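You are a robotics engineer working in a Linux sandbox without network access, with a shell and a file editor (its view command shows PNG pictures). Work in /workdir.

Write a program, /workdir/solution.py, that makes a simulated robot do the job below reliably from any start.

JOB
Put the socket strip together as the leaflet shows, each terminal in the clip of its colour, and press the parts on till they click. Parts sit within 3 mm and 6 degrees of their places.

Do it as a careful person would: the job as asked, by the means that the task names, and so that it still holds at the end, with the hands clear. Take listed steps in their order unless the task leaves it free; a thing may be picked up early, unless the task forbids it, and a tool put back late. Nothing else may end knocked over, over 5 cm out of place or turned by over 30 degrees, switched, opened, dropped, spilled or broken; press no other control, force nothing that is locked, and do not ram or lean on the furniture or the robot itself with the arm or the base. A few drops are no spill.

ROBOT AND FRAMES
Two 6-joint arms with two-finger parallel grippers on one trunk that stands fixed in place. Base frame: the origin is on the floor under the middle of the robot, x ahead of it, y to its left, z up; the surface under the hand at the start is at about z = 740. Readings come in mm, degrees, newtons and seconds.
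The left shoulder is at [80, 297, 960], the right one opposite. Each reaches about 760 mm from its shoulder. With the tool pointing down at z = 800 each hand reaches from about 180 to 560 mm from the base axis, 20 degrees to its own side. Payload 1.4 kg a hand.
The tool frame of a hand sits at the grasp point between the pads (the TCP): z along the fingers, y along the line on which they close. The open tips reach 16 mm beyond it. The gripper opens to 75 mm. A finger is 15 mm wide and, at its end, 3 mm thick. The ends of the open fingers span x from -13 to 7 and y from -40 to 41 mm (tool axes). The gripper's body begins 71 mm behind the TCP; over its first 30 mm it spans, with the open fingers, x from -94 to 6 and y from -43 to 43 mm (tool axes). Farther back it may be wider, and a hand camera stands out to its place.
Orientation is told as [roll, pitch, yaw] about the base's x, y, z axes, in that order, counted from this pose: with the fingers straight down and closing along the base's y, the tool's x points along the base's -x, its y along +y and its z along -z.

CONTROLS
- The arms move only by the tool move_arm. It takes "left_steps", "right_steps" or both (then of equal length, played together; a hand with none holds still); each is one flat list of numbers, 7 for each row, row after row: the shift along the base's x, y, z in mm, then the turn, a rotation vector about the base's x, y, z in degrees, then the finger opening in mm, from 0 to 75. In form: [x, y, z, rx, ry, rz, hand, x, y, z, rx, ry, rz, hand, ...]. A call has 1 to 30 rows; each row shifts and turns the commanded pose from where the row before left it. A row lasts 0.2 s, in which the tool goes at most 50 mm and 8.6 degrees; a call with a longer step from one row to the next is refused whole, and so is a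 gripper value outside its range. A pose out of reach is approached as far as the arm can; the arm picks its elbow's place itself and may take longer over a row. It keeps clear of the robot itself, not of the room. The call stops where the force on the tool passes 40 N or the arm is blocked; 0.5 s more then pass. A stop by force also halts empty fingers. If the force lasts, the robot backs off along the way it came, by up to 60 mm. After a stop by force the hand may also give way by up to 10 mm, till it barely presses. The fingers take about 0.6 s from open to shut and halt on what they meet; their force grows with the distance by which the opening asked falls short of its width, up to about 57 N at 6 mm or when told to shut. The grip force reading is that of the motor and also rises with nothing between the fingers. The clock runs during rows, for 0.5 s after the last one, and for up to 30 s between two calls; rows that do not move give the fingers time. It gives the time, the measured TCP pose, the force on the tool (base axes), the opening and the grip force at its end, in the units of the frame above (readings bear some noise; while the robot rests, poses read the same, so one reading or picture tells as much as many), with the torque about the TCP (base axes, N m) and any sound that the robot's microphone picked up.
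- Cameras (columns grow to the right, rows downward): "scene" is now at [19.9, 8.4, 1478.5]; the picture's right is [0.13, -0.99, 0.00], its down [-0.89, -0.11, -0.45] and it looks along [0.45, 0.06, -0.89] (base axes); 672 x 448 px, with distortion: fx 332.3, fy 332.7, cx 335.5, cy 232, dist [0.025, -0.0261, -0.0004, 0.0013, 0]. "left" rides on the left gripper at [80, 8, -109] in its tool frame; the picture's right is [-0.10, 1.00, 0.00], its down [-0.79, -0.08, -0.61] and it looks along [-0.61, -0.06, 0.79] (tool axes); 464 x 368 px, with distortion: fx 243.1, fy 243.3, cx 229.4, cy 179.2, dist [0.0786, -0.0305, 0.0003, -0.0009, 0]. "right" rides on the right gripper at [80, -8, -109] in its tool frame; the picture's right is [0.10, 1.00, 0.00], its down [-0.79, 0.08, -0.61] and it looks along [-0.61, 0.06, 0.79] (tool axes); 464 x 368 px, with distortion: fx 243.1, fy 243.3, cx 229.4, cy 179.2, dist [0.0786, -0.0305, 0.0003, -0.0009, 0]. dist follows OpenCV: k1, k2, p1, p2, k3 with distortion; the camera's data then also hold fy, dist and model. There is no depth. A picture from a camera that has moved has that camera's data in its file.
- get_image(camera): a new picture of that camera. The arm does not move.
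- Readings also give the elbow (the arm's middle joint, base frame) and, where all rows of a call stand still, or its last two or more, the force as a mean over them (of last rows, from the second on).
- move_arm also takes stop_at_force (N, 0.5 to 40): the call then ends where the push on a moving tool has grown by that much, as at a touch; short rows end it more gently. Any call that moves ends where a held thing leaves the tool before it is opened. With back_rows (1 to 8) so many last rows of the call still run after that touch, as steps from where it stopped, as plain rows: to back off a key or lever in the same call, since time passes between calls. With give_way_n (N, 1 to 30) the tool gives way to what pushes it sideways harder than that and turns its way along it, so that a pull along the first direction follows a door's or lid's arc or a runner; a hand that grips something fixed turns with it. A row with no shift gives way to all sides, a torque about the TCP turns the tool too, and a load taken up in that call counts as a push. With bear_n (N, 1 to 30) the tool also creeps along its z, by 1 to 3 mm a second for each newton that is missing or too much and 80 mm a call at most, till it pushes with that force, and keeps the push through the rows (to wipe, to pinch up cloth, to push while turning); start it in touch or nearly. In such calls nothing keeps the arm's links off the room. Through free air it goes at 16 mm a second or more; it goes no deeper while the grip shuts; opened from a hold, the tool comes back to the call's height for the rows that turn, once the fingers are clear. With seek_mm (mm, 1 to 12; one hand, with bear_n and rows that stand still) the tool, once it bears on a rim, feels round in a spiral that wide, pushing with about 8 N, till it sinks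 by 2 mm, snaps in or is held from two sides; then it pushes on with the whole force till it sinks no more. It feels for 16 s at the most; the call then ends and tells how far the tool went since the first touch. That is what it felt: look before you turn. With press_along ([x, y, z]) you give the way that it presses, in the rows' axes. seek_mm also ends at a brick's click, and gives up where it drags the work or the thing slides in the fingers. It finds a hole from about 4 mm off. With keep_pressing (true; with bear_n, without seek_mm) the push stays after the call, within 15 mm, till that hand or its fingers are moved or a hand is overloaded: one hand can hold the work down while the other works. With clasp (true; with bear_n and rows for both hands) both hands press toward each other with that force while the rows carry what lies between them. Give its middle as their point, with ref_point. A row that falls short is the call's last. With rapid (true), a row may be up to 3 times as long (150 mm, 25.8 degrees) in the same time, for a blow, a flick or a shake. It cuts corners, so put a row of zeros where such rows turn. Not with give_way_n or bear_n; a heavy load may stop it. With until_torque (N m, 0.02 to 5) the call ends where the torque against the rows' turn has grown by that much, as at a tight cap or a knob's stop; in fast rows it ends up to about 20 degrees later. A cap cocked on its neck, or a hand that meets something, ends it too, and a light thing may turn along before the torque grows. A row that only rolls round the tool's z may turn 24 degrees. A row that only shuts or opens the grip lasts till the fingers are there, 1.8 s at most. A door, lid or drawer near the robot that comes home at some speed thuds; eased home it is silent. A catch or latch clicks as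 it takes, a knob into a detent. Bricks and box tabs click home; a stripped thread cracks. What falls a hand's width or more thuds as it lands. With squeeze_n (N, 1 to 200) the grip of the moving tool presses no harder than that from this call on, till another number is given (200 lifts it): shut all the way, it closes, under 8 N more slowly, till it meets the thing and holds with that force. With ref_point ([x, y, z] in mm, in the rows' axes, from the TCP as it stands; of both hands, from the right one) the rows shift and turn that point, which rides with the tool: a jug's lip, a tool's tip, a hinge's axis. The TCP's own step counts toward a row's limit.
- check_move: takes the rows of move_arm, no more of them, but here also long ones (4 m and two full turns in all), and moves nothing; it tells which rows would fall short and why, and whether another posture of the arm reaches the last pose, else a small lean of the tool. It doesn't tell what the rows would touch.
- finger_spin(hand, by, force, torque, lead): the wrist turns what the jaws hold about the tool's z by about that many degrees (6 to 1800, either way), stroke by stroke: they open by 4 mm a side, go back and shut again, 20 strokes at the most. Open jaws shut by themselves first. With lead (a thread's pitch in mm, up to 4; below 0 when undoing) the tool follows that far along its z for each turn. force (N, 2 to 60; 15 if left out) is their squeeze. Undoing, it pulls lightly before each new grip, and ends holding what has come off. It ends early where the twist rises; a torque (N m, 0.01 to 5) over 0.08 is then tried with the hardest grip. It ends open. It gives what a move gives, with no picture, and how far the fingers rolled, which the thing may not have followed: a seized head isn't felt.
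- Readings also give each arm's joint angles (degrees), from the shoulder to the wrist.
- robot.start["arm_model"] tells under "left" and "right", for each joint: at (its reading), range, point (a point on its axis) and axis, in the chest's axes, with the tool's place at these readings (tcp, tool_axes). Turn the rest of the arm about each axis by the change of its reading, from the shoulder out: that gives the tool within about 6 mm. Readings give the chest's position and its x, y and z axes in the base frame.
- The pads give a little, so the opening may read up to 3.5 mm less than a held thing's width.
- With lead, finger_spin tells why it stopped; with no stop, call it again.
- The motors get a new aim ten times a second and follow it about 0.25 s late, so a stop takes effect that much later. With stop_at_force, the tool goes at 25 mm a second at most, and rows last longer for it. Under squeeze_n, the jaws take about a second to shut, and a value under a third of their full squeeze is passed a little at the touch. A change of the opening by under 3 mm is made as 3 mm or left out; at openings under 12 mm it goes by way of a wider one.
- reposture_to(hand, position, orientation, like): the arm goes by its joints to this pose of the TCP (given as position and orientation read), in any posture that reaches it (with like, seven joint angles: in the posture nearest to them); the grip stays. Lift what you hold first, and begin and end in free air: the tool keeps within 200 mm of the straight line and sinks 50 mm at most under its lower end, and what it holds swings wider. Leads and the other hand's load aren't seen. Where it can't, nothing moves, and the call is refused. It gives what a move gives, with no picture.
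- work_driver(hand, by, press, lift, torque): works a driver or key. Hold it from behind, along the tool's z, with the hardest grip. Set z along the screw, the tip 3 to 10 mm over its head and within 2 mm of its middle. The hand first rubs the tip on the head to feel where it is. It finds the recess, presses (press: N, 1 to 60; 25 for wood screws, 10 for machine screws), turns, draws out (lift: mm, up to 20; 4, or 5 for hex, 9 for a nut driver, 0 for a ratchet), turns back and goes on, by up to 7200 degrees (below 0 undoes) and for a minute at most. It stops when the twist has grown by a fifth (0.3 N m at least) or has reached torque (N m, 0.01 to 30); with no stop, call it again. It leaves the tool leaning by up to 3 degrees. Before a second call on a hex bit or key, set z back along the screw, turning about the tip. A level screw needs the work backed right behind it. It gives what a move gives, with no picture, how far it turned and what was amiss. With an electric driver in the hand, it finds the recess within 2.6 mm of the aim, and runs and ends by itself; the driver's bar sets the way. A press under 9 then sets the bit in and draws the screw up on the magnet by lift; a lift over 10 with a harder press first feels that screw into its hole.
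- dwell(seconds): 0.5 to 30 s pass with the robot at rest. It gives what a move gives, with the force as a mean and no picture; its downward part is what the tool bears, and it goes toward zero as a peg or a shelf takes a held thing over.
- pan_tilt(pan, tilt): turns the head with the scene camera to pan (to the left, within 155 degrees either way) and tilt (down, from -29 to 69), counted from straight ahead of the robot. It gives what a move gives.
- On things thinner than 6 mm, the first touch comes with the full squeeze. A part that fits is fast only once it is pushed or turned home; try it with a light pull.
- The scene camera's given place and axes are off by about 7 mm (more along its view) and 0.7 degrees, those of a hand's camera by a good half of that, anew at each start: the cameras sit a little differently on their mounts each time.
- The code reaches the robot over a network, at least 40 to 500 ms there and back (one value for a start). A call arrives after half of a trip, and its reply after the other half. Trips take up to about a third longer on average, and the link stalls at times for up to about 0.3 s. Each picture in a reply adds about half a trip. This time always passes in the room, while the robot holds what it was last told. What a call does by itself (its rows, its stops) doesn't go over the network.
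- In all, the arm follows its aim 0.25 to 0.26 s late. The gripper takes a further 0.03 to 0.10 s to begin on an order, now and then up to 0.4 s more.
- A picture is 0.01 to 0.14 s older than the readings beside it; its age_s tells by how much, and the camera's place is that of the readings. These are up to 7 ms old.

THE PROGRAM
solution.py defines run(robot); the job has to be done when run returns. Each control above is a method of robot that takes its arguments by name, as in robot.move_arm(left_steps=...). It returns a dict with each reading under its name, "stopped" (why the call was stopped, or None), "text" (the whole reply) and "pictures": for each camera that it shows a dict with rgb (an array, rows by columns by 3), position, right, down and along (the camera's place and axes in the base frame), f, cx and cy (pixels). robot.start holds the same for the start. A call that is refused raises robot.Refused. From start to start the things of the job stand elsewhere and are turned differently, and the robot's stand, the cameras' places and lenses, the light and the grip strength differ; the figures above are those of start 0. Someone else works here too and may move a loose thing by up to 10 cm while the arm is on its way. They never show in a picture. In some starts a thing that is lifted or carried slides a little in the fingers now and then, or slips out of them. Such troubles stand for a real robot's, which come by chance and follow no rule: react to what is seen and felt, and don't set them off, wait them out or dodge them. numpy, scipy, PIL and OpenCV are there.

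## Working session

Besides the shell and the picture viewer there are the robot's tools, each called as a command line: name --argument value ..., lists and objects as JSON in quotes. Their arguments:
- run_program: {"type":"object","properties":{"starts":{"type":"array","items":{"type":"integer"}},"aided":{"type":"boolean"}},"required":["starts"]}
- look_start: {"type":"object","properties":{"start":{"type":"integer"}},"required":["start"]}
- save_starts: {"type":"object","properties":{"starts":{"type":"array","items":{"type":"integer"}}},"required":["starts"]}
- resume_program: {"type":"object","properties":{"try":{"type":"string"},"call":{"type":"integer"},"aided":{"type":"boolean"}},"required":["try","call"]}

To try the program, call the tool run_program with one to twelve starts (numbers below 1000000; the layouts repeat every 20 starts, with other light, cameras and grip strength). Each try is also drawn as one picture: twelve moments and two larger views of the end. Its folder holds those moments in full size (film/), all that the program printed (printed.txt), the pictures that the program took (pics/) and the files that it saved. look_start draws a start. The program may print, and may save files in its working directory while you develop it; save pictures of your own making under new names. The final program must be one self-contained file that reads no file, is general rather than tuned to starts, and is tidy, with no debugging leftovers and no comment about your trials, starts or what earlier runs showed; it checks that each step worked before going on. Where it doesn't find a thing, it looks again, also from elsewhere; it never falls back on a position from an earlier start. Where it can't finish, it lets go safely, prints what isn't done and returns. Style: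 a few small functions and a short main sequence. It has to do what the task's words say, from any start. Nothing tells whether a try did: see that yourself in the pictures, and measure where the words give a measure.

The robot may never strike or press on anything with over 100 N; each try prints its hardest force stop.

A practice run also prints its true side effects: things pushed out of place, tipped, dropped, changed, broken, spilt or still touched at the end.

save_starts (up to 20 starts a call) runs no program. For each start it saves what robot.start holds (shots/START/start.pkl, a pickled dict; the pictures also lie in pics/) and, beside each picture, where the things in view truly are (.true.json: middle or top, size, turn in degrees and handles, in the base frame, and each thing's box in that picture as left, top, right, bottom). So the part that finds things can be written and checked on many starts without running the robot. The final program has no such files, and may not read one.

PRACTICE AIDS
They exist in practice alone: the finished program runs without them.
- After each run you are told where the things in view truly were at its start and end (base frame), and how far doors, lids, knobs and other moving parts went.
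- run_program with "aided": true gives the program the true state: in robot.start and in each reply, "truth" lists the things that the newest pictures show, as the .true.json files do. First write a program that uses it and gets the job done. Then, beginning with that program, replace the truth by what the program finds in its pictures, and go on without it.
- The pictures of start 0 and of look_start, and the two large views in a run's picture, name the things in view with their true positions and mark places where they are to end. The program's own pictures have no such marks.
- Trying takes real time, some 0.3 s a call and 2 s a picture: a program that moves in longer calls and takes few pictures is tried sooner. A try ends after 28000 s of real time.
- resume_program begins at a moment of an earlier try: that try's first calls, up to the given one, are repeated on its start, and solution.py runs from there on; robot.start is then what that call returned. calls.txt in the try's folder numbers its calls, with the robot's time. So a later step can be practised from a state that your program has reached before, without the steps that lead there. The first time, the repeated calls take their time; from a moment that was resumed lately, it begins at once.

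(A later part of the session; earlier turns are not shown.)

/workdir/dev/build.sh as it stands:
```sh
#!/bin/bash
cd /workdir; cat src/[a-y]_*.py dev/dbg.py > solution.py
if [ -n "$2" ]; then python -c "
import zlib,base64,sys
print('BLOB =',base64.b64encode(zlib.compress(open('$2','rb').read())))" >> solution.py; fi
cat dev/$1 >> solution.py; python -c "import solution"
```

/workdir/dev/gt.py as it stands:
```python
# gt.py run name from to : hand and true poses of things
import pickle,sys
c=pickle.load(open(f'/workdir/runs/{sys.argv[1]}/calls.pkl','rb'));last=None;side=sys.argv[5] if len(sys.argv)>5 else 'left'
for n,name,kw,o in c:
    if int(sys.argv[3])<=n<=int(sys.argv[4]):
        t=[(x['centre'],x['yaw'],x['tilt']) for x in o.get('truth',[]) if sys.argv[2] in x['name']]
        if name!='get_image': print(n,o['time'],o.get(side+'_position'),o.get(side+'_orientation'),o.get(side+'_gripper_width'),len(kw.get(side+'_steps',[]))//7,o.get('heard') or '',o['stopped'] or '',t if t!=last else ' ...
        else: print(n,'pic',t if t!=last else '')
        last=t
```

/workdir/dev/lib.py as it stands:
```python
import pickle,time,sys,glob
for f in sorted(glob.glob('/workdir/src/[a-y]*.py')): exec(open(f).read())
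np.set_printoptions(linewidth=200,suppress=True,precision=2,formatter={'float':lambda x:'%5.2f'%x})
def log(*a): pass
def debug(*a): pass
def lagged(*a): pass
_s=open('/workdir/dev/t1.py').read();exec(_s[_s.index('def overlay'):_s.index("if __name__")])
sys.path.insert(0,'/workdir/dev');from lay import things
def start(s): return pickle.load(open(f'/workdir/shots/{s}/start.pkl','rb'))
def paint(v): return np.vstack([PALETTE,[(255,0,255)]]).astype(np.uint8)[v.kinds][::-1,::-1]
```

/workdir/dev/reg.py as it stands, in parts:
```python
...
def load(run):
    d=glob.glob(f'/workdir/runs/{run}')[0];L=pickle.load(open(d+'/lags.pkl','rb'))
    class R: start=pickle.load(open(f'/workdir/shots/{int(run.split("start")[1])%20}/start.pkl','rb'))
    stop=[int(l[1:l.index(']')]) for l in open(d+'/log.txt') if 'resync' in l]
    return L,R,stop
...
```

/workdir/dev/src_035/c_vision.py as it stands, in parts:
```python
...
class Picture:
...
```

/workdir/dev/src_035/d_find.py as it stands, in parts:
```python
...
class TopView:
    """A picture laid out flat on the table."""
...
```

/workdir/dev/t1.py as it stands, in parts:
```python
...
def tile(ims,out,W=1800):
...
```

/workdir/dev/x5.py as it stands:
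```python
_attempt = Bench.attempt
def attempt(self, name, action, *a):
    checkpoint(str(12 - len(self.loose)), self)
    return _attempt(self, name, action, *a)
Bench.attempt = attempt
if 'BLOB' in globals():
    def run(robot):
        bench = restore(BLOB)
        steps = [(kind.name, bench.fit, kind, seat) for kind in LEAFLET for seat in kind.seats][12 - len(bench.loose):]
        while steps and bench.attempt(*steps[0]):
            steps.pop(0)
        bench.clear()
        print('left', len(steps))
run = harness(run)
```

```bash
cd /workdir; grep "TRUTH\|=== move" runs/038_start19/log.txt | sed -n '4,16p' | cut -c1-150; echo; grep "TRUTH\|=== move\|MISHAP" runs/038_start11/log.txt | sed -n '7,26p' | cut -c1-150
```

```text
[162] === move toppled grommet left 8.00 [397.5 522.5] [400.5 517.3] [ -0. -40.  30.]
[165] === move toppled grommet left 7.00 [401.13 522.66] [397.5 522.5] [ -0.   -15.   -60.27]
[177] === move toppled grommet left 8.00 [397.5 522.5] [400.5 517.3] [ -0. -40.  30.]
[191] TRUTH stood ([392.0, 510.0, 756.0], -62.0, 0) ([391.0, 431.0, 756.0], -93.0, 0) est ('g', array([398., 522.]), 120) ('g', array([396., 452.]), -
[191] === move grommet left 3.00 [397.5 522.5] [382.5 485. ] [  0. -15.  30.]
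[206] TRUTH moved ([378.0, 470.0, 756.0], -81.0, 0) ([391.0, 431.0, 756.0], -93.0, 0) est ('g', array([382., 485.]), 99) ('g', array([396., 452.]), -1
[215] TRUTH knocked ([380.0, 453.0, 750.0], -93.0, 90) ([390.0, 414.0, 750.0], -125.0, 90) est ('g', array([383., 486.]), 99) ('g', array([396., 452.]
[219] === move grommet left 3.00 [381.64 466.83] [352.5 515. ] [ -0. -15. -15.]
[221] === move toppled grommet left 4.00 [386.94 469.33] [390. 470.] [  0.   -15.     8.86]
[233] === move toppled grommet left 8.00 [390. 470.] [393.  464.8] [ -0. -40.  30.]
[236] === move toppled grommet left 7.00 [393.44 471.63] [390. 470.] [  0.   -15.   120.36]
[248] === move toppled grommet left 8.00 [390. 470.] [393.  464.8] [ -0. -40.  30.]
[263] TRUTH stood ([384.0, 458.0, 756.0], -60.0, 0) ([390.0, 414.0, 750.0], -125.0, 90) est ('g', array([390., 470.]), 120) ('g', array([391., 428.]),

[145] === move grommet left 3.07 [487.5 470. ] [510. 440.] [  0. -15.  30.]
[160] TRUTH moved ([523.0, 426.0, 756.0], -132.0, 0) ([519.0, 387.0, 756.0], -76.0, 0) est ('g', array([510., 440.]), 50) ('g', array([511., 396.]), -
[169] TRUTH knocked ([512.0, 413.0, 750.0], -136.0, 90) ([519.0, 387.0, 756.0], -76.0, 0) est ('g', array([512., 440.]), 49) ('g', array([511., 396.])
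[173] === move grommet left 3.00 [508.49 400.86] [442.5 425. ] [  0. -15. -60.]
[175] MISHAP recover the grommet lies at another angle
[175] === move grommet left 3.00 [508.65 400.98] [480.  447.5] [  0.   -15.    15.64]
[189] TRUTH moved ([511.0, 414.0, 750.0], -144.0, 90) ([492.0, 434.0, 756.0], -110.0, 0) est ('g', array([480., 448.]), 72) ('g', array([504., 401.]),
[198] TRUTH knocked ([511.0, 414.0, 750.0], -144.0, 90) ([498.0, 451.0, 750.0], -37.0, 90) est ('g', array([482., 448.]), 72) ('g', array([504., 401.]
[202] === move grommet left 3.00 [484.19 454.28] [442.5 492.5] [ -0. -15. -15.]
[204] MISHAP recover the toppled grommet lies at another angle
[204] === move toppled grommet left 7.76 [502.53 427.79] [502.5 455. ] [  0.   -15.   -40.83]
[217] === move toppled grommet left 8.00 [502.5 455. ] [505.5 449.8] [ -0. -40.  30.]
[220] MISHAP recover the toppled grommet is not where it was
[224] === move toppled grommet left 12.53 [498.42 451.27] [468.  449.8] [ -0. -40. -75.]
[241] TRUTH stood ([531.0, 423.0, 757.0], 154.0, 90) ([483.0, 451.0, 756.0], 111.0, 0) est ('g', array([511., 449.]), -180) ('g', array([465., 455.]),
[241] === move grommet left 3.00 [465. 455.] [495.  402.5] [  0. -15.  30.]
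[256] TRUTH moved ([531.0, 423.0, 757.0], 154.0, 90) ([506.0, 390.0, 756.0], 58.0, 0) est ('g', array([511., 449.]), -180) ('g', array([495., 402.]), 
```

```bash
cd /workdir; cat dev/mv.py; ls runs | cut -c1-3 | sort | uniq -c | tail -14; python dev/mv.py 028 029 030 031 035 2>&1 | cut -c1-170 | head -50
```

```text
# things that moved while not held
import pickle,glob,sys,numpy as np
for d in sorted(sum([glob.glob(f'/workdir/runs/{r}_*') for r in sys.argv[1:]],[])):
    try: c=pickle.load(open(d+'/calls.pkl','rb'))
    except Exception: continue
    last={};out=[];held=0
    for n,name,kw,o in c:
        if 'left_finger_force' in o:
            if max(o['left_finger_force'],o['right_finger_force'])>10: held=n
        names=[t['name'] for t in o.get('truth',[])]
        for t in o.get('truth',[]):
            k=t['name'];P=last.setdefault(k,[]);p=np.array(t['centre'])
            near=[q for q in P if np.linalg.norm(q[0]-p)<8]
            if not near:
                if P and n>5 and n-held>3 and t['foot_top_z'][0]<750 and 'housing' not in k and 'tray' not in k and not ('terminal' in k and t['foot_top_z'][0]<745 and abs(t['tilt'])<9 and any(np.linalg.norm(np.array(h['centre'][:2])-p[:2])<70 for h in o['truth'] if 'housing' in h['name'])):
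                    q=min(P,key=lambda q:np.linalg.norm(q[0]-p))
                    out.append(f"[{n}] {k} {np.linalg.norm(q[0]-p):.0f}mm dyaw {t['yaw']-q[1]:.0f} z{t['foot_top_z'][0]:.0f} tilt{t['tilt']}")
                P.append((p,t['yaw']))
    print(d.split('/')[-1],*out,sep=' | ')
      2 024
      2 025
      1 026
      1 027
      2 028
      6 029
     12 030
     12 031
      4 033
      4 034
     12 035
      2 036
      2 037
      4 038
028_start4 | [426] carrier frame 88mm dyaw -1 z744 tilt0
028_start6
029_start11
029_start12 | [160] carrier frame 65mm dyaw 13 z744 tilt0
029_start18 | [313] switch module 68mm dyaw 1 z744 tilt0
029_start2 | [31] brown terminal 68mm dyaw 1 z744 tilt0
029_start8
029_start9
030_start10 | [315] switch rocker 59mm dyaw -3 z744 tilt0
030_start13
030_start15
030_start16 | [131] cable grommet 40mm dyaw 25 z744 tilt0
030_start17
030_start19 | [186] carrier frame 66mm dyaw 12 z744 tilt0
030_start20
030_start21
030_start25
030_start29 | [161] cable grommet 22mm dyaw -23 z744 tilt0
030_start31
030_start34 | [73] blue terminal 73mm dyaw -9 z744 tilt0
031_start22
031_start23
031_start24
031_start26 | [296] socket module 53mm dyaw 3 z744 tilt0
031_start27 | [159] cable grommet 47mm dyaw 18 z744 tilt0 | [160] cable grommet 13mm dyaw 6 z744 tilt0 | [161] cable grommet 39mm dyaw 0 z744 tilt0
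031_start28
031_start32
031_start33
031_start36
031_start37
031_start38
031_start51
035_start24 | [309] switch module 73mm dyaw 2 z744 tilt0
035_start32
035_start35 | [152] cable grommet 49mm dyaw 28 z744 tilt0
035_start39 | [145] cable grommet 39mm dyaw -67 z744 tilt90
035_start40
035_start41
035_start43
035_start46 | [133] cable grommet 75mm dyaw -2 z744 tilt0
035_start47
035_start51 | [81] switch rocker 9mm dyaw 12 z744 tilt0 | [83] switch rocker 13mm dyaw 24 z744 tilt0
035_start58
035_start71
```

```bash
cd /workdir; dev/build.sh x5.py
```

```text
(no output)
```

run_program --starts '[100,101,102,103,104,105,106,107,108,109,110,111]' --aided true

```text
start 100: the program ran to its end; ended at 831 s after 457 calls; force stops 0; side effects: none; picture: runs/039_start100/film.png
truly, at the start (base frame, mm): socket housing middle [400.0, 121.0, 759.0], turned -65.0 degrees; cable grommet middle [358.0, 449.0, 756.0], turned -80.0 degrees; cable grommet middle [374.0, 360.0, 756.0], turned -80.0 degrees; brown terminal middle [309.0, 323.0, 752.0], turned -80.0 degrees; green terminal middle [285.0, 461.0, 752.0], turned -80.0 degrees; blue terminal middle [297.0, 392.0, 752.0], turned -80.0 degrees; carrier frame middle [469.0, 422.0, 751.0], turned -80.0 degrees; socket module middle [376.0, -86.0, 759.0], turned -93.0 degrees; socket module middle [366.0, -246.0, 759.0], turned -93.0 degrees; switch module middle [371.0, -166.0, 757.0], turned -93.0 degrees; switch rocker middle [294.0, -121.0, 750.0], turned -93.0 degrees; switch rocker middle [289.0, -201.0, 750.0], turned -93.0 degrees; cover frame middle [466.0, -171.0, 750.0], turned -93.0 degrees; green module tray middle [391.0, -167.0, 746.0], turned -93.0 degrees; green terminal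 tray middle [395.0, 410.0, 746.0], turned -80.0 degrees; socket leaflet middle [680.0, 110.0, 873.0], turned -90.0 degrees
truly, at the end (base frame, mm): socket housing middle [367.0, 83.0, 759.0], turned -90.0 degrees; cable grommet middle [366.0, -11.0, 766.0], turned -91.0 degrees; carrier frame middle [367.0, 83.0, 779.0], turned -90.0 degrees; socket module middle [367.0, 137.0, 785.0], turned -90.0 degrees; socket module middle [367.0, 29.0, 785.0], turned -91.0 degrees; switch module middle [367.0, 83.0, 784.0], turned -90.0 degrees; switch rocker middle [367.0, 95.0, 797.0], turned -89.0 degrees; switch rocker middle [367.0, 71.0, 797.0], turned -91.0 degrees; cover frame middle [367.0, 83.0, 792.0], turned -90.0 degrees; green terminal tray middle [395.0, 410.0, 746.0], turned -80.0 degrees; spray rose middle [540.0, -505.0, 754.0], turned -90.0 degrees; swirl ring middle [540.0, -580.0, 754.0], turned -90.0 degrees; green module tray middle [391.0, -167.0, 746.0], turned -93.0 degrees; new cartridge middle [535.0, -660.0, 764.0], turned -90.0 degrees; white parts tray middle [600.0, -580.0, 746.0], turned -90.0 degrees
grommet: the grommet is not where it was
the socket strip is together

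start 101: the program ran to its end; ended at 1091 s after 493 calls; force stops 0; side effects: none; picture: runs/039_start101/film.png
truly, at the start (base frame, mm): socket housing middle [428.0, 191.0, 759.0], turned -81.0 degrees; cable grommet middle [402.0, 503.0, 756.0], turned -81.0 degrees; cable grommet middle [416.0, 414.0, 756.0], turned -81.0 degrees; brown terminal middle [351.0, 378.0, 752.0], turned -81.0 degrees; green terminal middle [329.0, 516.0, 752.0], turned -81.0 degrees; blue terminal middle [340.0, 447.0, 752.0], turned -81.0 degrees; carrier frame middle [513.0, 475.0, 751.0], turned -81.0 degrees; socket module middle [414.0, -25.0, 759.0], turned -84.0 degrees; socket module middle [431.0, -184.0, 759.0], turned -84.0 degrees; switch module middle [423.0, -105.0, 757.0], turned -84.0 degrees; switch rocker middle [339.0, -74.0, 750.0], turned -84.0 degrees; switch rocker middle [348.0, -153.0, 750.0], turned -84.0 degrees; cover frame middle [517.0, -94.0, 750.0], turned -84.0 degrees; green module tray middle [443.0, -103.0, 746.0], turned -84.0 degrees; green terminal tray middle [439.0, 463.0, 746.0], turned -81.0 degrees
truly, at the end (base frame, mm): socket housing middle [534.0, 196.0, 759.0], turned -82.0 degrees; cable grommet middle [548.0, 103.0, 766.0], turned -82.0 degrees; carrier frame middle [534.0, 196.0, 779.0], turned -81.0 degrees; socket module middle [526.0, 249.0, 785.0], turned -82.0 degrees; socket module middle [542.0, 142.0, 785.0], turned -82.0 degrees; switch rocker middle [532.0, 208.0, 797.0], turned -81.0 degrees; switch rocker middle [536.0, 184.0, 797.0], turned -81.0 degrees; cover frame middle [534.0, 196.0, 792.0], turned -82.0 degrees; green terminal tray middle [439.0, 463.0, 746.0], turned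 -81.0 degrees; spray rose middle [590.0, -455.0, 754.0], turned -90.0 degrees; swirl ring middle [590.0, -530.0, 754.0], turned -90.0 degrees; new cartridge middle [585.0, -610.0, 764.0], turned -90.0 degrees
brown terminal: the housing is not where it was
the socket strip is together

start 102: the program ran to its end; ended at 682 s after 405 calls; force stops 0; side effects: none; picture: runs/039_start102/film.png
truly, at the start (base frame, mm): socket housing middle [464.0, 19.0, 759.0], turned -86.0 degrees; cable grommet middle [459.0, 340.0, 756.0], turned -101.0 degrees; cable grommet middle [442.0, 251.0, 756.0], turned -101.0 degrees; brown terminal middle [368.0, 241.0, 752.0], turned -101.0 degrees; green terminal middle [396.0, 378.0, 752.0], turned -101.0 degrees; blue terminal middle [382.0, 309.0, 752.0], turned -101.0 degrees; carrier frame middle [556.0, 286.0, 751.0], turned 58.0 degrees; socket module middle [474.0, -188.0, 759.0], turned -93.0 degrees; socket module middle [466.0, -348.0, 759.0], turned -93.0 degrees; switch module middle [470.0, -268.0, 757.0], turned -93.0 degrees; switch rocker middle [392.0, -224.0, 750.0], turned -93.0 degrees; switch rocker middle [388.0, -304.0, 750.0], turned -93.0 degrees; cover frame middle [549.0, -263.0, 750.0], turned 92.0 degrees; green module tray middle [490.0, -269.0, 746.0], turned -93.0 degrees; green terminal tray middle [480.0, 290.0, 746.0], turned -101.0 degrees
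truly, at the end (base frame, mm): socket housing middle [397.0, -14.0, 759.0], turned -90.0 degrees; cable grommet middle [397.0, -108.0, 766.0], turned -91.0 degrees; brown terminal middle [398.0, 36.0, 753.0], turned -90.0 degrees; green terminal middle [397.0, -14.0, 753.0], turned 89.0 degrees; blue terminal middle [397.0, -64.0, 753.0], turned -91.0 degrees; carrier frame middle [397.0, -14.0, 779.0], turned -91.0 degrees; socket module middle [398.0, 40.0, 785.0], turned -90.0 degrees; socket module middle [397.0, -68.0, 785.0], turned -91.0 degrees; switch module middle [397.0, -14.0, 784.0], turned -90.0 degrees; switch rocker middle [397.0, -2.0, 797.0], turned -91.0 degrees; switch rocker middle [397.0, -26.0, 797.0], turned -91.0 degrees; cover frame middle [397.0, -14.0, 792.0], turned 89.0 degrees; green terminal tray middle [480.0, 290.0, 746.0], turned -101.0 degrees; green module tray middle [490.0, -269.0, 746.0], turned -93.0 degrees
the socket strip is together

start 103: the program ran to its end; ended at 787 s after 440 calls; force stops 0; side effects: none; picture: runs/039_start103/film.png
truly, at the start (base frame, mm): socket housing middle [503.0, 50.0, 759.0], turned -59.0 degrees; cable grommet middle [478.0, 371.0, 756.0], turned -88.0 degrees; brown terminal middle [413.0, 253.0, 752.0], turned -88.0 degrees; green terminal middle [407.0, 393.0, 752.0], turned -88.0 degrees; blue terminal middle [410.0, 323.0, 752.0], turned -88.0 degrees; carrier frame middle [585.0, 330.0, 751.0], turned -88.0 degrees; socket module middle [478.0, -165.0, 759.0], turned -99.0 degrees; socket module middle [453.0, -323.0, 759.0], turned -99.0 degrees; switch module middle [465.0, -244.0, 757.0], turned -99.0 degrees; switch rocker middle [393.0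, -192.0, 750.0], turned -99.0 degrees; switch rocker middle [380.0, -271.0, 750.0], turned -99.0 degrees; cover frame middle [559.0, -259.0, 750.0], turned -99.0 degrees; green terminal tray middle [510.0, 327.0, 746.0], turned -88.0 degrees; green module tray middle [485.0, -247.0, 746.0], turned -99.0 degrees; spray rose middle [640.0, -555.0, 754.0], turned -90.0 degrees
truly, at the end (base frame, mm): socket housing middle [415.0, 12.0, 759.0], turned -89.0 degrees; cable grommet middle [418.0, -82.0, 766.0], turned -89.0 degrees; brown terminal middle [414.0, 62.0, 753.0], turned -88.0 degrees; green terminal middle [415.0, 12.0, 753.0], turned -89.0 degrees; blue terminal middle [416.0, -38.0, 753.0], turned -90.0 degrees; carrier frame middle [415.0, 12.0, 779.0], turned -88.0 degrees; socket module middle [414.0, 66.0, 785.0], turned -88.0 degrees; socket module middle [417.0, -42.0, 785.0], turned -88.0 degrees; switch module middle [415.0, 12.0, 784.0], turned -88.0 degrees; switch rocker middle [415.0, 24.0, 797.0], turned -88.0 degrees; switch rocker middle [416.0, 0.0, 797.0], turned -90.0 degrees; cover frame middle [415.0, 12.0, 792.0], turned -88.0 degrees; green terminal tray middle [510.0, 327.0, 746.0], turned -88.0 degrees; green module tray middle [485.0, -247.0, 746.0], turned -99.0 degrees; spray rose middle [640.0, -555.0, 754.0], turned -90.0 degrees
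the socket strip is together

start 104: the program ran to its end; ended at 930 s after 508 calls; force stops 0; side effects: none; picture: runs/039_start104/film.png
truly, at the start (base frame, mm): socket housing middle [459.0, 174.0, 759.0], turned -64.0 degrees; cable grommet middle [441.0, 511.0, 756.0], turned -84.0 degrees; cable grommet middle [449.0, 422.0, 756.0], turned -84.0 degrees; brown terminal middle [382.0, 390.0, 752.0], turned -84.0 degrees; green terminal middle [368.0, 529.0, 752.0], turned -84.0 degrees; blue terminal middle [375.0, 460.0, 752.0], turned -84.0 degrees; carrier frame middle [549.0, 477.0, 751.0], turned -84.0 degrees; socket module middle [456.0, -52.0, 759.0], turned -90.0 degrees; socket module middle [455.0, -212.0, 759.0], turned -90.0 degrees; switch module middle [455.0, -132.0, 757.0], turned -90.0 degrees; switch rocker middle [375.0, -92.0, 750.0], turned -90.0 degrees; switch rocker middle [375.0, -172.0, 750.0], turned -90.0 degrees; cover frame middle [550.0, -133.0, 750.0], turned -90.0 degrees; green terminal tray middle [475.0, 469.0, 746.0], turned -84.0 degrees; green module tray middle [475.0, -132.0, 746.0], turned -90.0 degrees; spray rose middle [640.0, -455.0, 754.0], turned -90.0 degrees
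truly, at the end (base frame, mm): socket housing middle [496.0, 164.0, 759.0], turned -66.0 degrees; carrier frame middle [496.0, 164.0, 779.0], turned 114.0 degrees; socket module middle [474.0, 214.0, 785.0], turned -66.0 degrees; socket module middle [518.0, 115.0, 785.0], turned -67.0 degrees; switch rocker middle [491.0, 175.0, 797.0], turned -65.0 degrees; switch rocker middle [501.0, 153.0, 797.0], turned -66.0 degrees; cover frame middle [496.0, 164.0, 792.0], turned -66.0 degrees; green terminal tray middle [475.0, 469.0, 746.0], turned -84.0 degrees; spray rose middle [640.0, -455.0, 754.0], turned -90.0 degrees; swirl ring middle [640.0, -530.0, 754.0], turned -90.0 degrees
the socket strip is together

start 105: the program ran to its end; ended at 806 s after 419 calls; force stops 0; side effects: none; picture: runs/039_start105/film.png
truly, at the start (base frame, mm): socket housing middle [431.0, -7.0, 759.0], turned -76.0 degrees; cable grommet middle [417.0, 375.0, 756.0], turned -89.0 degrees; cable grommet middle [419.0, 285.0, 756.0], turned -89.0 degrees; brown terminal middle [350.0, 259.0, 752.0], turned -89.0 degrees; green terminal middle [346.0, 399.0, 752.0], turned -89.0 degrees; blue terminal middle [348.0, 329.0, 752.0], turned -89.0 degrees; carrier frame middle [523.0, 333.0, 751.0], turned -89.0 degrees; socket module middle [394.0, -215.0, 759.0], turned -76.0 degrees; socket module middle [433.0, -370.0, 759.0], turned -76.0 degrees; switch module middle [413.0, -293.0, 757.0], turned -76.0 degrees; switch rocker middle [326.0, -274.0, 750.0], turned -76.0 degrees; switch rocker middle [345.0, -351.0, 750.0], turned -76.0 degrees; cover frame middle [505.0, -270.0, 750.0], turned -76.0 degrees; green terminal tray middle [448.0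, 331.0, 746.0], turned -89.0 degrees; green module tray middle [433.0, -288.0, 746.0], turned -76.0 degrees
truly, at the end (base frame, mm): socket housing middle [360.0, -12.0, 759.0], turned -89.0 degrees; cable grommet middle [362.0, -105.0, 766.0], turned -89.0 degrees; brown terminal middle [360.0, 38.0, 753.0], turned -88.0 degrees; green terminal middle [360.0, -12.0, 753.0], turned -90.0 degrees; blue terminal middle [361.0, -62.0, 753.0], turned -91.0 degrees; carrier frame middle [360.0, -12.0, 779.0], turned -89.0 degrees; socket module middle [360.0, 42.0, 785.0], turned -89.0 degrees; socket module middle [361.0, -66.0, 785.0], turned 91.0 degrees; switch module middle [360.0, -12.0, 784.0], turned 91.0 degrees; switch rocker middle [360.0, 0.0, 797.0], turned -89.0 degrees; switch rocker middle [361.0, -24.0, 797.0], turned 90.0 degrees; cover frame middle [360.0, -12.0, 792.0], turned -89.0 degrees; green terminal tray middle [448.0, 331.0, 746.0], turned -89.0 degrees; green module tray middle [433.0, -288.0, 746.0], turned -76.0 degrees; spray rose middle [590.0, -605.0, 754.0], turned -90.0 degrees
switch: the switch is not where it was
the socket strip is together

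start 106: the program ran to its end; ended at 948 s after 456 calls; force stops 0; side effects: none; picture: runs/039_start106/film.png
truly, at the start (base frame, mm): socket housing middle [475.0, -51.0, 759.0], turned -76.0 degrees; cable grommet middle [476.0, 291.0, 756.0], turned -94.0 degrees; cable grommet middle [470.0, 201.0, 756.0], turned -94.0 degrees; brown terminal middle [398.0, 181.0, 752.0], turned -94.0 degrees; green terminal middle [408.0, 321.0, 752.0], turned -94.0 degrees; blue terminal middle [403.0, 251.0, 752.0], turned -94.0 degrees; carrier frame middle [578.0, 239.0, 751.0], turned -94.0 degrees; socket module middle [462.0, -248.0, 759.0], turned -84.0 degrees; socket module middle [479.0, -407.0, 759.0], turned -84.0 degrees; switch module middle [471.0, -327.0, 757.0], turned -84.0 degrees; switch rocker middle [387.0, -296.0, 750.0], turned -84.0 degrees; switch rocker middle [396.0, -376.0, 750.0], turned -84.0 degrees; cover frame middle [565.0, -317.0, 750.0], turned -84.0 degrees; green module tray middle [490.0, -325.0, 746.0], turned -84.0 degrees; green terminal tray middle [503.0, 244.0, 746.0], turned -94.0 degrees
truly, at the end (base frame, mm): socket housing middle [421.0, -15.0, 759.0], turned -88.0 degrees; cable grommet middle [424.0, -108.0, 766.0], turned -87.0 degrees; brown terminal middle [420.0, 35.0, 753.0], turned -87.0 degrees; green terminal middle [421.0, -15.0, 753.0], turned 91.0 degrees; blue terminal middle [423.0, -65.0, 753.0], turned -89.0 degrees; carrier frame middle [421.0, -15.0, 779.0], turned -88.0 degrees; socket module middle [420.0, 39.0, 785.0], turned -88.0 degrees; socket module middle [423.0, -69.0, 785.0], turned -89.0 degrees; switch module middle [421.0, -15.0, 784.0], turned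 -88.0 degrees; switch rocker middle [422.0, -27.0, 797.0], turned -90.0 degrees; switch rocker middle [421.0, -3.0, 797.0], turned -88.0 degrees; cover frame middle [421.0, -15.0, 792.0], turned -88.0 degrees; green module tray middle [490.0, -325.0, 746.0], turned -84.0 degrees; green terminal tray middle [503.0, 244.0, 746.0], turned -94.0 degrees
blue terminal: the blue terminal is not where it was
the socket strip is together

start 107: the program ran to its end; ended at 829 s after 456 calls; force stops 0; side effects: none; picture: runs/039_start107/film.png
truly, at the start (base frame, mm): socket housing middle [437.0, 85.0, 759.0], turned -95.0 degrees; cable grommet middle [371.0, 409.0, 756.0], turned -85.0 degrees; cable grommet middle [379.0, 320.0, 756.0], turned -85.0 degrees; brown terminal middle [311.0, 289.0, 752.0], turned -85.0 degrees; green terminal middle [299.0, 428.0, 752.0], turned -85.0 degrees; blue terminal middle [305.0, 358.0, 752.0], turned -85.0 degrees; carrier frame middle [513.0, 360.0, 751.0], turned -83.0 degrees; socket module middle [369.0, -134.0, 759.0], turned -83.0 degrees; socket module middle [390.0, -293.0, 759.0], turned -83.0 degrees; switch module middle [379.0, -213.0, 757.0], turned -83.0 degrees; switch rocker middle [295.0, -184.0, 750.0], turned -83.0 degrees; switch rocker middle [305.0, -263.0, 750.0], turned -83.0 degrees; cover frame middle [474.0, -201.0, 750.0], turned -83.0 degrees; green terminal tray middle [405.0, 367.0, 746.0], turned -85.0 degrees; green module tray middle [399.0, -211.0, 746.0], turned -83.0 degrees; socket leaflet middle [680.0, 60.0, 873.0], turned -90.0 degrees
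truly, at the end (base frame, mm): socket housing middle [378.0, 20.0, 759.0], turned -90.0 degrees; cable grommet middle [378.0, -74.0, 766.0], turned -90.0 degrees; brown terminal middle [377.0, 70.0, 753.0], turned -89.0 degrees; green terminal middle [378.0, 20.0, 753.0], turned -90.0 degrees; blue terminal middle [378.0, -30.0, 753.0], turned -91.0 degrees; carrier frame middle [378.0, 20.0, 779.0], turned -90.0 degrees; socket module middle [378.0, -34.0, 785.0], turned -90.0 degrees; socket module middle [377.0, 74.0, 785.0], turned -90.0 degrees; switch module middle [378.0, 20.0, 784.0], turned -90.0 degrees; switch rocker middle [378.0, 32.0, 797.0], turned -91.0 degrees; switch rocker middle [378.0, 8.0, 797.0], turned -91.0 degrees; cover frame middle [378.0, 20.0, 792.0], turned -90.0 degrees; green terminal tray middle [405.0, 367.0, 746.0], turned -85.0 degrees; green module tray middle [399.0, -211.0, 746.0], turned -83.0 degrees; spray rose middle [540.0, -555.0, 754.0], turned -90.0 degrees; swirl ring middle [540.0, -630.0, 754.0], turned -90.0 degrees
the socket strip is together

start 108: the program ran to its end; ended at 970 s after 580 calls; force stops 0; side effects: none; picture: runs/039_start108/film.png
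truly, at the start (base frame, mm): socket housing middle [462.0, 78.0, 759.0], turned -112.0 degrees; cable grommet middle [449.0, 433.0, 756.0], turned -91.0 degrees; cable grommet middle [447.0, 343.0, 756.0], turned -91.0 degrees; brown terminal middle [377.0, 319.0, 752.0], turned -91.0 degrees; green terminal middle [379.0, 459.0, 752.0], turned -91.0 degrees; blue terminal middle [378.0, 389.0, 752.0], turned -91.0 degrees; carrier frame middle [553.0, 386.0, 751.0], turned -91.0 degrees; socket module middle [453.0, -119.0, 759.0], turned -88.0 degrees; socket module middle [458.0, -279.0, 759.0], turned -88.0 degrees; switch module middle [455.0, -199.0, 757.0], turned -88.0 degrees; switch rocker middle [374.0, -161.0, 750.0], turned -88.0 degrees; switch rocker middle [376.0, -241.0, 750.0], turned -88.0 degrees; cover frame middle [550.0, -196.0, 750.0], turned -88.0 degrees; green terminal tray middle [478.0, 387.0, 746.0], turned -91.0 degrees; green module tray middle [475.0, -198.0, 746.0], turned -88.0 degrees
truly, at the end (base frame, mm): socket housing middle [415.0, 45.0, 759.0], turned -90.0 degrees; cable grommet middle [415.0, -49.0, 766.0], turned -91.0 degrees; brown terminal middle [415.0, 95.0, 753.0], turned -89.0 degrees; green terminal middle [415.0, 45.0, 753.0], turned 90.0 degrees; blue terminal middle [415.0, -5.0, 753.0], turned 89.0 degrees; carrier frame middle [415.0, 45.0, 779.0], turned -90.0 degrees; socket module middle [415.0, -9.0, 785.0], turned -91.0 degrees; socket module middle [415.0, 99.0, 785.0], turned -90.0 degrees; switch module middle [415.0, 45.0, 784.0], turned -90.0 degrees; switch rocker middle [415.0, 57.0, 797.0], turned -91.0 degrees; switch rocker middle [415.0, 33.0, 797.0], turned -90.0 degrees; cover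 frame middle [415.0, 45.0, 792.0], turned -90.0 degrees; green terminal tray middle [478.0, 387.0, 746.0], turned -91.0 degrees; green module tray middle [475.0, -198.0, 746.0], turned -88.0 degrees; spray rose middle [640.0, -505.0, 754.0], turned -90.0 degrees
the socket strip is together

start 109: the program ran to its end; ended at 853 s after 482 calls; force stops 0; side effects: none; picture: runs/039_start109/film.png
truly, at the start (base frame, mm): socket housing middle [441.0, 126.0, 759.0], turned -91.0 degrees; cable grommet middle [324.0, 429.0, 756.0], turned -88.0 degrees; cable grommet middle [328.0, 339.0, 756.0], turned -88.0 degrees; brown terminal middle [259.0, 311.0, 752.0], turned -88.0 degrees; green terminal middle [253.0, 451.0, 752.0], turned -88.0 degrees; blue terminal middle [256.0, 381.0, 752.0], turned -88.0 degrees; carrier frame middle [452.0, 373.0, 751.0], turned -76.0 degrees; socket module middle [365.0, -67.0, 759.0], turned -92.0 degrees; socket module middle [358.0, -227.0, 759.0], turned -92.0 degrees; switch module middle [361.0, -147.0, 757.0], turned -92.0 degrees; switch rocker middle [283.0, -104.0, 750.0], turned -92.0 degrees; switch rocker middle [280.0, -184.0, 750.0], turned -92.0 degrees; cover frame middle [456.0, -151.0, 750.0], turned -92.0 degrees; green terminal tray middle [356.0, 385.0, 746.0], turned -88.0 degrees; spray rose middle [540.0, -505.0, 754.0], turned -90.0 degrees; green module tray middle [381.0, -148.0, 746.0], turned -92.0 degrees
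truly, at the end (base frame, mm): socket housing middle [366.0, 85.0, 759.0], turned -91.0 degrees; cable grommet middle [365.0, -9.0, 766.0], turned -91.0 degrees; carrier frame middle [366.0, 85.0, 779.0], turned -91.0 degrees; socket module middle [367.0, 139.0, 785.0], turned -91.0 degrees; socket module middle [366.0, 31.0, 785.0], turned -92.0 degrees; switch module middle [366.0, 85.0, 784.0], turned -91.0 degrees; switch rocker middle [367.0, 97.0, 797.0], turned -91.0 degrees; switch rocker middle [366.0, 73.0, 797.0], turned -92.0 degrees; cover frame middle [366.0, 85.0, 792.0], turned -91.0 degrees; green terminal tray middle [356.0, 385.0, 746.0], turned -88.0 degrees; spray rose middle [540.0, -505.0, 754.0], turned -90.0 degrees; swirl ring middle [540.0, -580.0, 754.0], turned -90.0 degrees; new cartridge middle [535.0, -660.0, 764.0], turned -90.0 degrees; green module tray middle [382.0, -150.0, 746.0], turned -93.0 degrees; white parts tray middle [600.0, -580.0, 746.0], turned -90.0 degrees
housing: the housing is not where it was
the socket strip is together

start 110: the program ran to its end; ended at 1103 s after 590 calls; force stops 0; side effects: none; picture: runs/039_start110/film.png
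truly, at the start (base frame, mm): socket housing middle [432.0, 169.0, 759.0], turned -79.0 degrees; cable grommet middle [379.0, 483.0, 756.0], turned -88.0 degrees; cable grommet middle [382.0, 393.0, 756.0], turned -88.0 degrees; brown terminal middle [313.0, 366.0, 752.0], turned -88.0 degrees; green terminal middle [309.0, 506.0, 752.0], turned -88.0 degrees; blue terminal middle [311.0, 436.0, 752.0], turned -88.0 degrees; carrier frame middle [486.0, 441.0, 751.0], turned -88.0 degrees; socket module middle [385.0, -64.0, 759.0], turned -93.0 degrees; socket module middle [376.0, -223.0, 759.0], turned -93.0 degrees; switch module middle [381.0, -144.0, 757.0], turned -93.0 degrees; switch rocker middle [303.0, -99.0, 750.0], turned -93.0 degrees; switch rocker middle [298.0, -179.0, 750.0], turned -93.0 degrees; cover frame middle [475.0, -149.0, 750.0], turned -93.0 degrees; green module tray middle [400.0, -145.0, 746.0], turned -93.0 degrees; green terminal tray middle [411.0, 439.0, 746.0], turned -88.0 degrees; socket leaflet middle [680.0, 160.0, 873.0], turned -90.0 degrees
truly, at the end (base frame, mm): socket housing middle [398.0, 91.0, 759.0], turned -101.0 degrees; cable grommet middle [380.0, -1.0, 766.0], turned -101.0 degrees; carrier frame middle [398.0, 91.0, 779.0], turned -101.0 degrees; socket module middle [409.0, 144.0, 785.0], turned -101.0 degrees; socket module middle [388.0, 38.0, 785.0], turned -101.0 degrees; switch module middle [398.0, 91.0, 784.0], turned -102.0 degrees; switch rocker middle [401.0, 103.0, 797.0], turned -101.0 degrees; switch rocker middle [396.0, 79.0, 797.0], turned -101.0 degrees; cover frame middle [398.0, 91.0, 792.0], turned -102.0 degrees; green terminal tray middle [411.0, 438.0, 746.0], turned -88.0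 degrees; spray rose middle [540.0, -455.0, 754.0], turned -90.0 degrees; swirl ring middle [540.0, -530.0, 754.0], turned -90.0 degrees; new cartridge middle [535.0, -610.0, 764.0], turned -90.0 degrees; green module tray middle [401.0, -150.0, 746.0], turned -93.0 degrees; white parts tray middle [600.0, -530.0, 746.0], turned -90.0 degrees
grommet: the grommet is not where it was
the socket strip is together

start 111: the program ran to its end; ended at 1110 s after 442 calls; force stops 0; side effects: none; picture: runs/039_start111/film.png
truly, at the start (base frame, mm): socket housing middle [528.0, 155.0, 759.0], turned -99.0 degrees; cable grommet middle [498.0, 475.0, 756.0], turned -76.0 degrees; cable grommet middle [519.0, 387.0, 756.0], turned -76.0 degrees; brown terminal middle [458.0, 346.0, 752.0], turned -76.0 degrees; green terminal middle [424.0, 482.0, 752.0], turned -76.0 degrees; blue terminal middle [441.0, 414.0, 752.0], turned -76.0 degrees; carrier frame middle [611.0, 456.0, 751.0], turned -76.0 degrees; socket module middle [540.0, -28.0, 759.0], turned -89.0 degrees; socket module middle [543.0, -187.0, 759.0], turned -89.0 degrees; switch module middle [542.0, -107.0, 757.0], turned -89.0 degrees; switch rocker middle [461.0, -69.0, 750.0], turned -89.0 degrees; switch rocker middle [463.0, -149.0, 750.0], turned -89.0 degrees; cover frame middle [616.0, -97.0, 750.0], turned -88.0 degrees; green terminal tray middle [538.0, 438.0, 746.0], turned -76.0 degrees; spray rose middle [690.0, -455.0, 754.0], turned -90.0 degrees
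truly, at the end (base frame, mm): socket housing middle [467.0, 131.0, 759.0], turned -88.0 degrees; cable grommet middle [464.0, 225.0, 766.0], turned -88.0 degrees; cable grommet middle [471.0, 38.0, 766.0], turned -88.0 degrees; green terminal middle [467.0, 131.0, 753.0], turned -89.0 degrees; blue terminal middle [469.0, 81.0, 753.0], turned -89.0 degrees; carrier frame middle [467.0, 131.0, 779.0], turned -88.0 degrees; socket module middle [466.0, 185.0, 785.0], turned -88.0 degrees; socket module middle [469.0, 77.0, 785.0], turned -87.0 degrees; switch module middle [523.0, -76.0, 757.0], turned -91.0 degrees; switch rocker middle [461.0, -69.0, 750.0], turned -89.0 degrees; switch rocker middle [463.0, -149.0, 750.0], turned -89.0 degrees; cover frame middle [616.0, -97.0, 750.0], turned -88.0 degrees; green terminal tray middle [538.0, 438.0, 746.0], turned -76.0 degrees
switch: no arm can bring it to its place
switch: no arm can bring it to its place
switch: no arm can bring it to its place
switch: no arm can bring it to its place
switch: no arm can bring it to its place
switch: no arm can bring it to its place
switch: no arm can bring it to its place
switch: no arm can bring it to its place
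switch: no arm can bring it to its place
switch: no arm can bring it to its place
not done: switch, rocker, rocker, cover
```

```bash
cd /workdir; python dev/hd.py 039 | cut -c1-220; python dev/mv.py 039 | cut -c1-150
```

```text
039_start100 {'snap': 10} seated 12 worst [1.1 0.  2. ] [] Fmax 22
039_start101 {'snap': 10} seated 12 worst [1.1 0.  1. ] [] Fmax 23
039_start102 {'snap': 10} seated 12 worst [1.1 0.  1. ] [] Fmax 26
039_start103 {'snap': 10} seated 12 worst [1.5 0.  1. ] [] Fmax 23
039_start104 {'snap': 10} seated 12 worst [0.8 0.  1. ] [] Fmax 23
039_start105 {'snap': 10} seated 12 worst [0.9 0.  2. ] [] Fmax 26
039_start106 {'snap': 10} seated 12 worst [1.4 0.  2. ] [] Fmax 22
039_start107 {'snap': 10} seated 12 worst [1. 0. 1.] [] Fmax 24
039_start108 {'snap': 10} seated 12 worst [0.5 0.  1. ] [] Fmax 25
039_start109 {'snap': 10} seated 12 worst [0.9 0.  1. ] [] Fmax 23
039_start110 {'snap': 10} seated 12 worst [1.2 0.  2. ] [] Fmax 24
039_start111 {'snap': 6} seated 8 worst [0.9 0.  1. ] [] Fmax 23
039_start100 | [116] cable grommet 87mm dyaw -26 z744 tilt0
039_start101
039_start102
039_start103
039_start104
039_start105 | [286] switch module 64mm dyaw 4 z744 tilt0
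039_start106 | [92] blue terminal 79mm dyaw 1 z744 tilt0
039_start107
039_start108
039_start109
039_start110 | [169] cable grommet 67mm dyaw -17 z744 tilt0
039_start111
```

```bash
cd /workdir; grep "===\|MISHAP\|served\|survey switch\|survey housing\|calibrated" runs/039_start111/log.txt | cut -c1-170 | head -60; python dev/gt.py 039_start111 "switch module" 0 1000 right | grep "\[(\[" | cut -c1-200
```

```text
[4] survey housing 0.75 [516.25 158.88 740.  ] -96.00
[4] survey switch 0.95 [ 536.05 -106.43  744.  ] -90.00
[4] served 7 7
[4] === fit brown terminal left 3.42 [  0. -15. -75.] [  0. -15. -96.]
[11] calibrated left [-0.23 -0.03  0.13  1.03  1.84  2.69] [array([-11.08,  -3.67]), array([-7.64, -1.47])]
[40] served 4 7
[40] === move housing left 4.40 [517.7  155.25] [435. 140.] [ -0.   -15.   -98.58]
[55] === fit green terminal left 3.00 [  0. -15. -75.] [  0. -15. -90.]
[95] === fit blue terminal left 3.00 [  0. -15. -75.] [ -0.   -15.   -89.57]
[126] === fit grommet left 3.00 [ -0. -15.  15.] [ -0.   -15.     1.54]
[155] === fit grommet left 3.00 [ -0. -15.  15.] [ -0.   -15.     1.05]
[283] served 6 6
[283] === move carrier left 8.00 [591.28 460.7 ] [465. 425.] [ -0. -35.  18.]
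[300] === fit carrier left 3.00 [  0. -15. -90.] [ -0.   -15.   -85.71]
[331] served 6 6
[331] === move socket left 9.41 [530.29 -23.96] [532.5  87.5] [  0. -35.  -0.]
[344] === fit socket left 7.60 [  0. -25. -90.] [ -0.   -25.   -86.67]
[374] === fit socket right 8.37 [  0. -25.  90.] [  0.   -25.    92.39]
[378] calibrated right [ 0.99 -0.09 -0.11 -0.83  2.06 -3.51] [array([-5.14,  2.93])]
[407] served 6 6
[407] MISHAP switch no arm can bring it to its place
[411] survey housing 0.61 [458.58 133.61 740.  ] -90.00
[411] survey switch 0.95 [ 536.05 -106.43  744.  ] -90.00
[411] served 6 6
[411] MISHAP switch no arm can bring it to its place
[413] survey housing 0.61 [458.6  133.62 740.  ] -90.00
[413] survey switch 0.95 [ 536.05 -106.43  744.  ] -90.00
[413] served 6 6
[413] MISHAP switch no arm can bring it to its place
[415] survey housing 0.63 [460.81 131.89 740.  ] -90.00
[415] survey switch 0.94 [ 538.44 -108.38  744.  ] -90.00
[415] served 6 6
[415] MISHAP switch no arm can bring it to its place
[417] survey housing 0.62 [456.19 135.35 740.  ] -90.00
[417] survey switch 0.95 [ 533.58 -102.15  744.  ] -90.00
[417] served 6 6
[417] === move switch right 6.00 [ 533.58 -102.15] [525.  -77.5] [  0. -25.  -0.]
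[430] MISHAP switch no arm can bring it to its place
[434] survey housing 0.60 [458.58 133.61 740.  ] -90.00
[434] survey switch 0.90 [516.78 -75.11 744.  ] -90.00
[434] served 6 6
[434] MISHAP switch no arm can bring it to its place
[436] survey housing 0.60 [458.6  133.62 740.  ] -90.00
[436] survey switch 0.90 [516.78 -75.11 744.  ] -90.00
[436] served 6 6
[436] MISHAP switch no arm can bring it to its place
[438] survey housing 0.60 [458.58 133.61 740.  ] -90.00
[438] survey switch 0.90 [516.78 -75.11 744.  ] -90.00
[438] served 6 6
[438] MISHAP switch no arm can bring it to its place
[440] survey housing 0.62 [460.82 131.89 740.  ] -90.00
[440] survey switch 0.89 [519.17 -77.07 744.  ] -90.00
[440] served 6 6
[440] MISHAP switch no arm can bring it to its place
[442] survey housing 0.62 [456.19 135.34 740.  ] -90.00
[442] survey switch 0.90 [514.3  -70.84 744.  ] -90.00
[442] served 6 6
[442] MISHAP switch no arm can bring it to its place
1 1.7 [296.6, -402.3, 958.0] [-0.1, 1.1, -0.6] 75.1 0   [([542.0, -107.0, 757.0], -89.0, 0)]
424 932.1 [541.4, -108.1, 773.2] [1.9, -23.4, -5.6] 46.8 5   [([542.0, -109.0, 757.0], -89.0, 0)]
425 934.5 [538.9, -109.7, 837.3] [1.5, -22.9, -5.5] 46.8 8   [([539.0, -111.0, 820.0], -89.0, 1)]
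426 936.0 [520.2, -76.2, 849.1] [1.6, -23.2, -6.6] 46.8 4   [([520.0, -75.0, 831.0], -90.0, 0)]
427 938.8 [523.5, -78.1, 785.3] [2.3, -23.2, -7.6] 46.8 9   [([523.0, -76.0, 769.0], -91.0, 0)]
428 940.9 [523.8, -78.0, 773.6] [2.5, -23.3, -7.7] 46.8 7   [([523.0, -76.0, 758.0], -91.0, 1)]
429 942.8 [524.6, -77.8, 772.9] [2.6, -23.6, -7.6] 52.7 5   [([523.0, -76.0, 757.0], -91.0, 0)]
```

```bash
cd /workdir; cat > dev/tv.py <<'E'
import sys,json
runs=sys.argv[1:]
exec(open('/workdir/dev/lib.py').read())
ims=[]
for r in runs:
    f=sorted(glob.glob(f'runs/{r}/pics/*scene.png'));f=f[-1] if r.endswith('111') else f[1]
    j=json.load(open(f[:-3]+'json'));j['rgb']=cv2.imread(f)[...,::-1];p=Picture(j)
    v=TopView(p,p.pose,(450,60),(350,700));im=(v.rgb*v.shown[...,None]).astype(np.uint8)
    for x in (200,300,400,500): im[int((x-100)/2.5),::4]=(255,255,0)
    ims.append(np.ascontiguousarray(im[::-1,::-1]))
tile(ims,'pics/m0.png',1200)
E
python dev/tv.py 039_start111 039_start109 039_start103 039_start106
```

```text
(no output)
```

View /workdir/pics/m0.png

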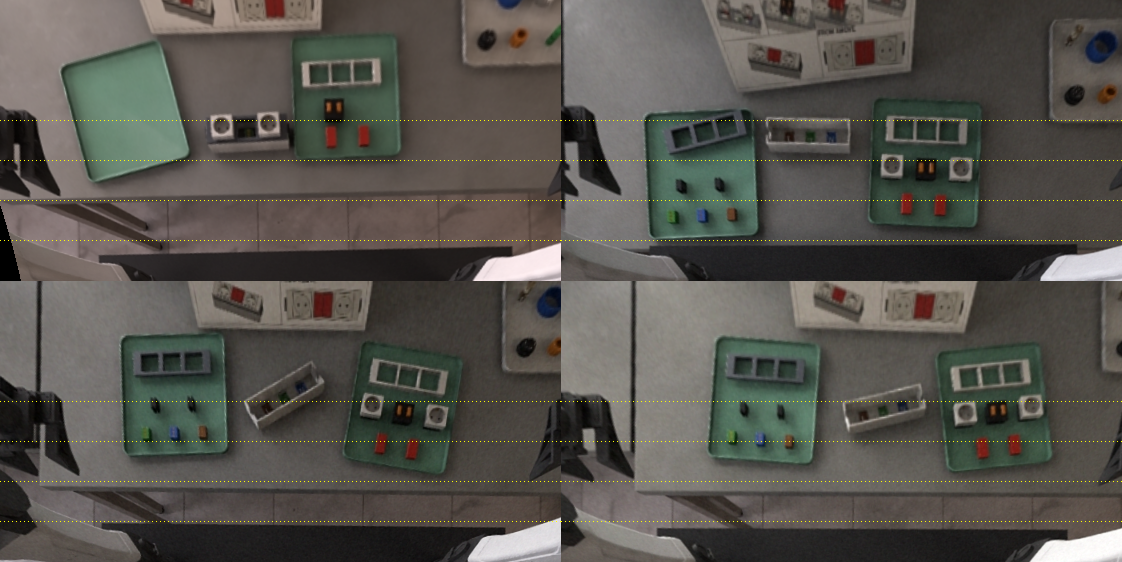

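```bash
cd /workdir; cat dev/plan2.py; cat dev/lay.py | head -30
```

```text
# dry run of the planner on shifted layouts with drift: plan2.py first last
exec(open('/workdir/dev/lib.py').read())
NAMES={'brown terminal':'brown','green terminal':'green terminal','blue terminal':'blue','socket':'socket module','switch':'switch module'}
OUT=[]
def log(*a):
    if a[0]=='=== move': OUT.append(f'<{a[1][:4]} {a[2][0]} {a[4].astype(int)}>{a[5].astype(int)}>')
    if a[0]=='=== fit': OUT.append(f'{a[1][:2]}{a[2][0]}')
def pick(arm,thing,grasp,width): arm.held=thing
def put(arm,place,c): arm.held.pose=place@flat(*rng.normal(size=2)*2);arm.held=None
def insert(arm,strip,seat,c):
    d=unit(strip.pose[:2,3]-arm.pivots[0,:2])*rng.exponential(DR)+rng.normal(size=2)*DR/3
    new=flat(*d)@strip.pose@flat(yaw=rng.normal()*1.5);t=Thing(HOUSING,new)
    if not (b.view.under(t,0)&b.trays).any(): strip.pose=new
    else: strip.pose=flat(d[0])@strip.pose
    arm.held=None
Bench.use=lambda s,a:None
class Rb: pass
DR=5;SH=12
for n in eval(sys.argv[1]):
    s=n%20;rng=np.random.default_rng(n);rb=Rb();rb.start=start(s);b=Bench(rb);TH=things(s);OUT.clear();t0=time.time()
    if s==11: TH=pickle.load(open('/workdir/runs/031_start51/calls.pkl','rb'))[3][3]['truth']
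    D=flat(*rng.normal(size=2)*SH)
    g=lambda n:[D@flat(*t['centre'][:2],t['foot_top_z'][0],t['yaw']) for t in TH if n in t['name'] and ('tray' in n)==('tray' in t['name'])]
    b.strip.pose=g('housing')[0]
    for k in LEAFLET:
        for part,T in zip([p for p in b.loose if p.kind is k],g(NAMES.get(k.name,k.name))): part.pose=T
    p=Picture(rb.start['pictures']['scene']);v=b.view=TopView(p,p.pose,(450,60),(300,700))
    TR=g('terminal tray')+g('module tray')
    if len(TR)<2: TR.append(D@flat(562,-92,740,-90))
    tr=[(abs(apply(inv(T),v.points)[...,:2])<[132,152]).all(2) for T in TR]
    b.trays=tr[0]|tr[1];b.gap=hull(b.trays)&~b.trays
    if rng.random()<0.6:
        part=b.loose[rng.integers(12)]
        if part.pose is not None:
            sp=[q for q in b.spots(part) if 30<norm(q[:2,3]-part.pose[:2,3])<100 and q[2,3]>742]
            if sp: part.pose=flat(*sp[rng.integers(len(sp))][:3,3],yaw_of(part.pose)+rng.normal()*15)
    try:
        b.bring_housing()
        for k in LEAFLET:
            for seat in k.seats: b.fit(k,seat)
    except Mishap as m: OUT.append('FAIL '+k.name+' '+str(m)+f' strip {b.strip.pose[:2,3].astype(int)} parts {[p.pose[:2,3].astype(int).tolist() for p in b.found(k)]}')
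    print(n,D[:2,3].astype(int),*OUT,f'{time.time()-t0:.0f}s',flush=True)
import json,numpy as np,pickle
def things(s):
    seen=set();L=[]
    for c in ['scene','left','right']:
        for t in json.load(open(f'/workdir/shots/{s}/pics/000_{c}.true.json'))['things']:
            k=(t['name'],tuple(t['centre']))
            if k not in seen: seen.add(k); L.append(t)
    return L
if __name__=='__main__':
  for s in range(20):
    L=things(s); st=pickle.load(open(f'/workdir/shots/{s}/start.pkl','rb'))
    d=lambda t,y: int(np.hypot(t['centre'][0]-60,t['centre'][1]-y))
    g=lambda n:[t for t in L if n in t['name'] and 'tray' not in t['name']]
    h=g('housing')[0]
    tr=[t for t in L if 'tray' in t['name'] and 'green' in t['name']]
    print(s,'H',[int(x) for x in h['centre'][:2]],int(h['yaw']),'L/R',d(h,300),d(h,-300),'| car',[(d(t,300),int(t['yaw']),t['tilt']) for t in g('carrier')],'grom',[(d(t,300),int(t['yaw'])) for t in g('grommet')],'term',[int(t['yaw']) for t in g('terminal')],'| mod',[(d(t,-300),int(t['yaw'])) for t in g('module')],'rock',[int(t['yaw']) for t in g('rocker')],'cov',[(d(t,-300),int(t['yaw']),t['tilt']) for t in g('cover')], st['left_position'],st['right_position'],st['head pan, tilt'])
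```

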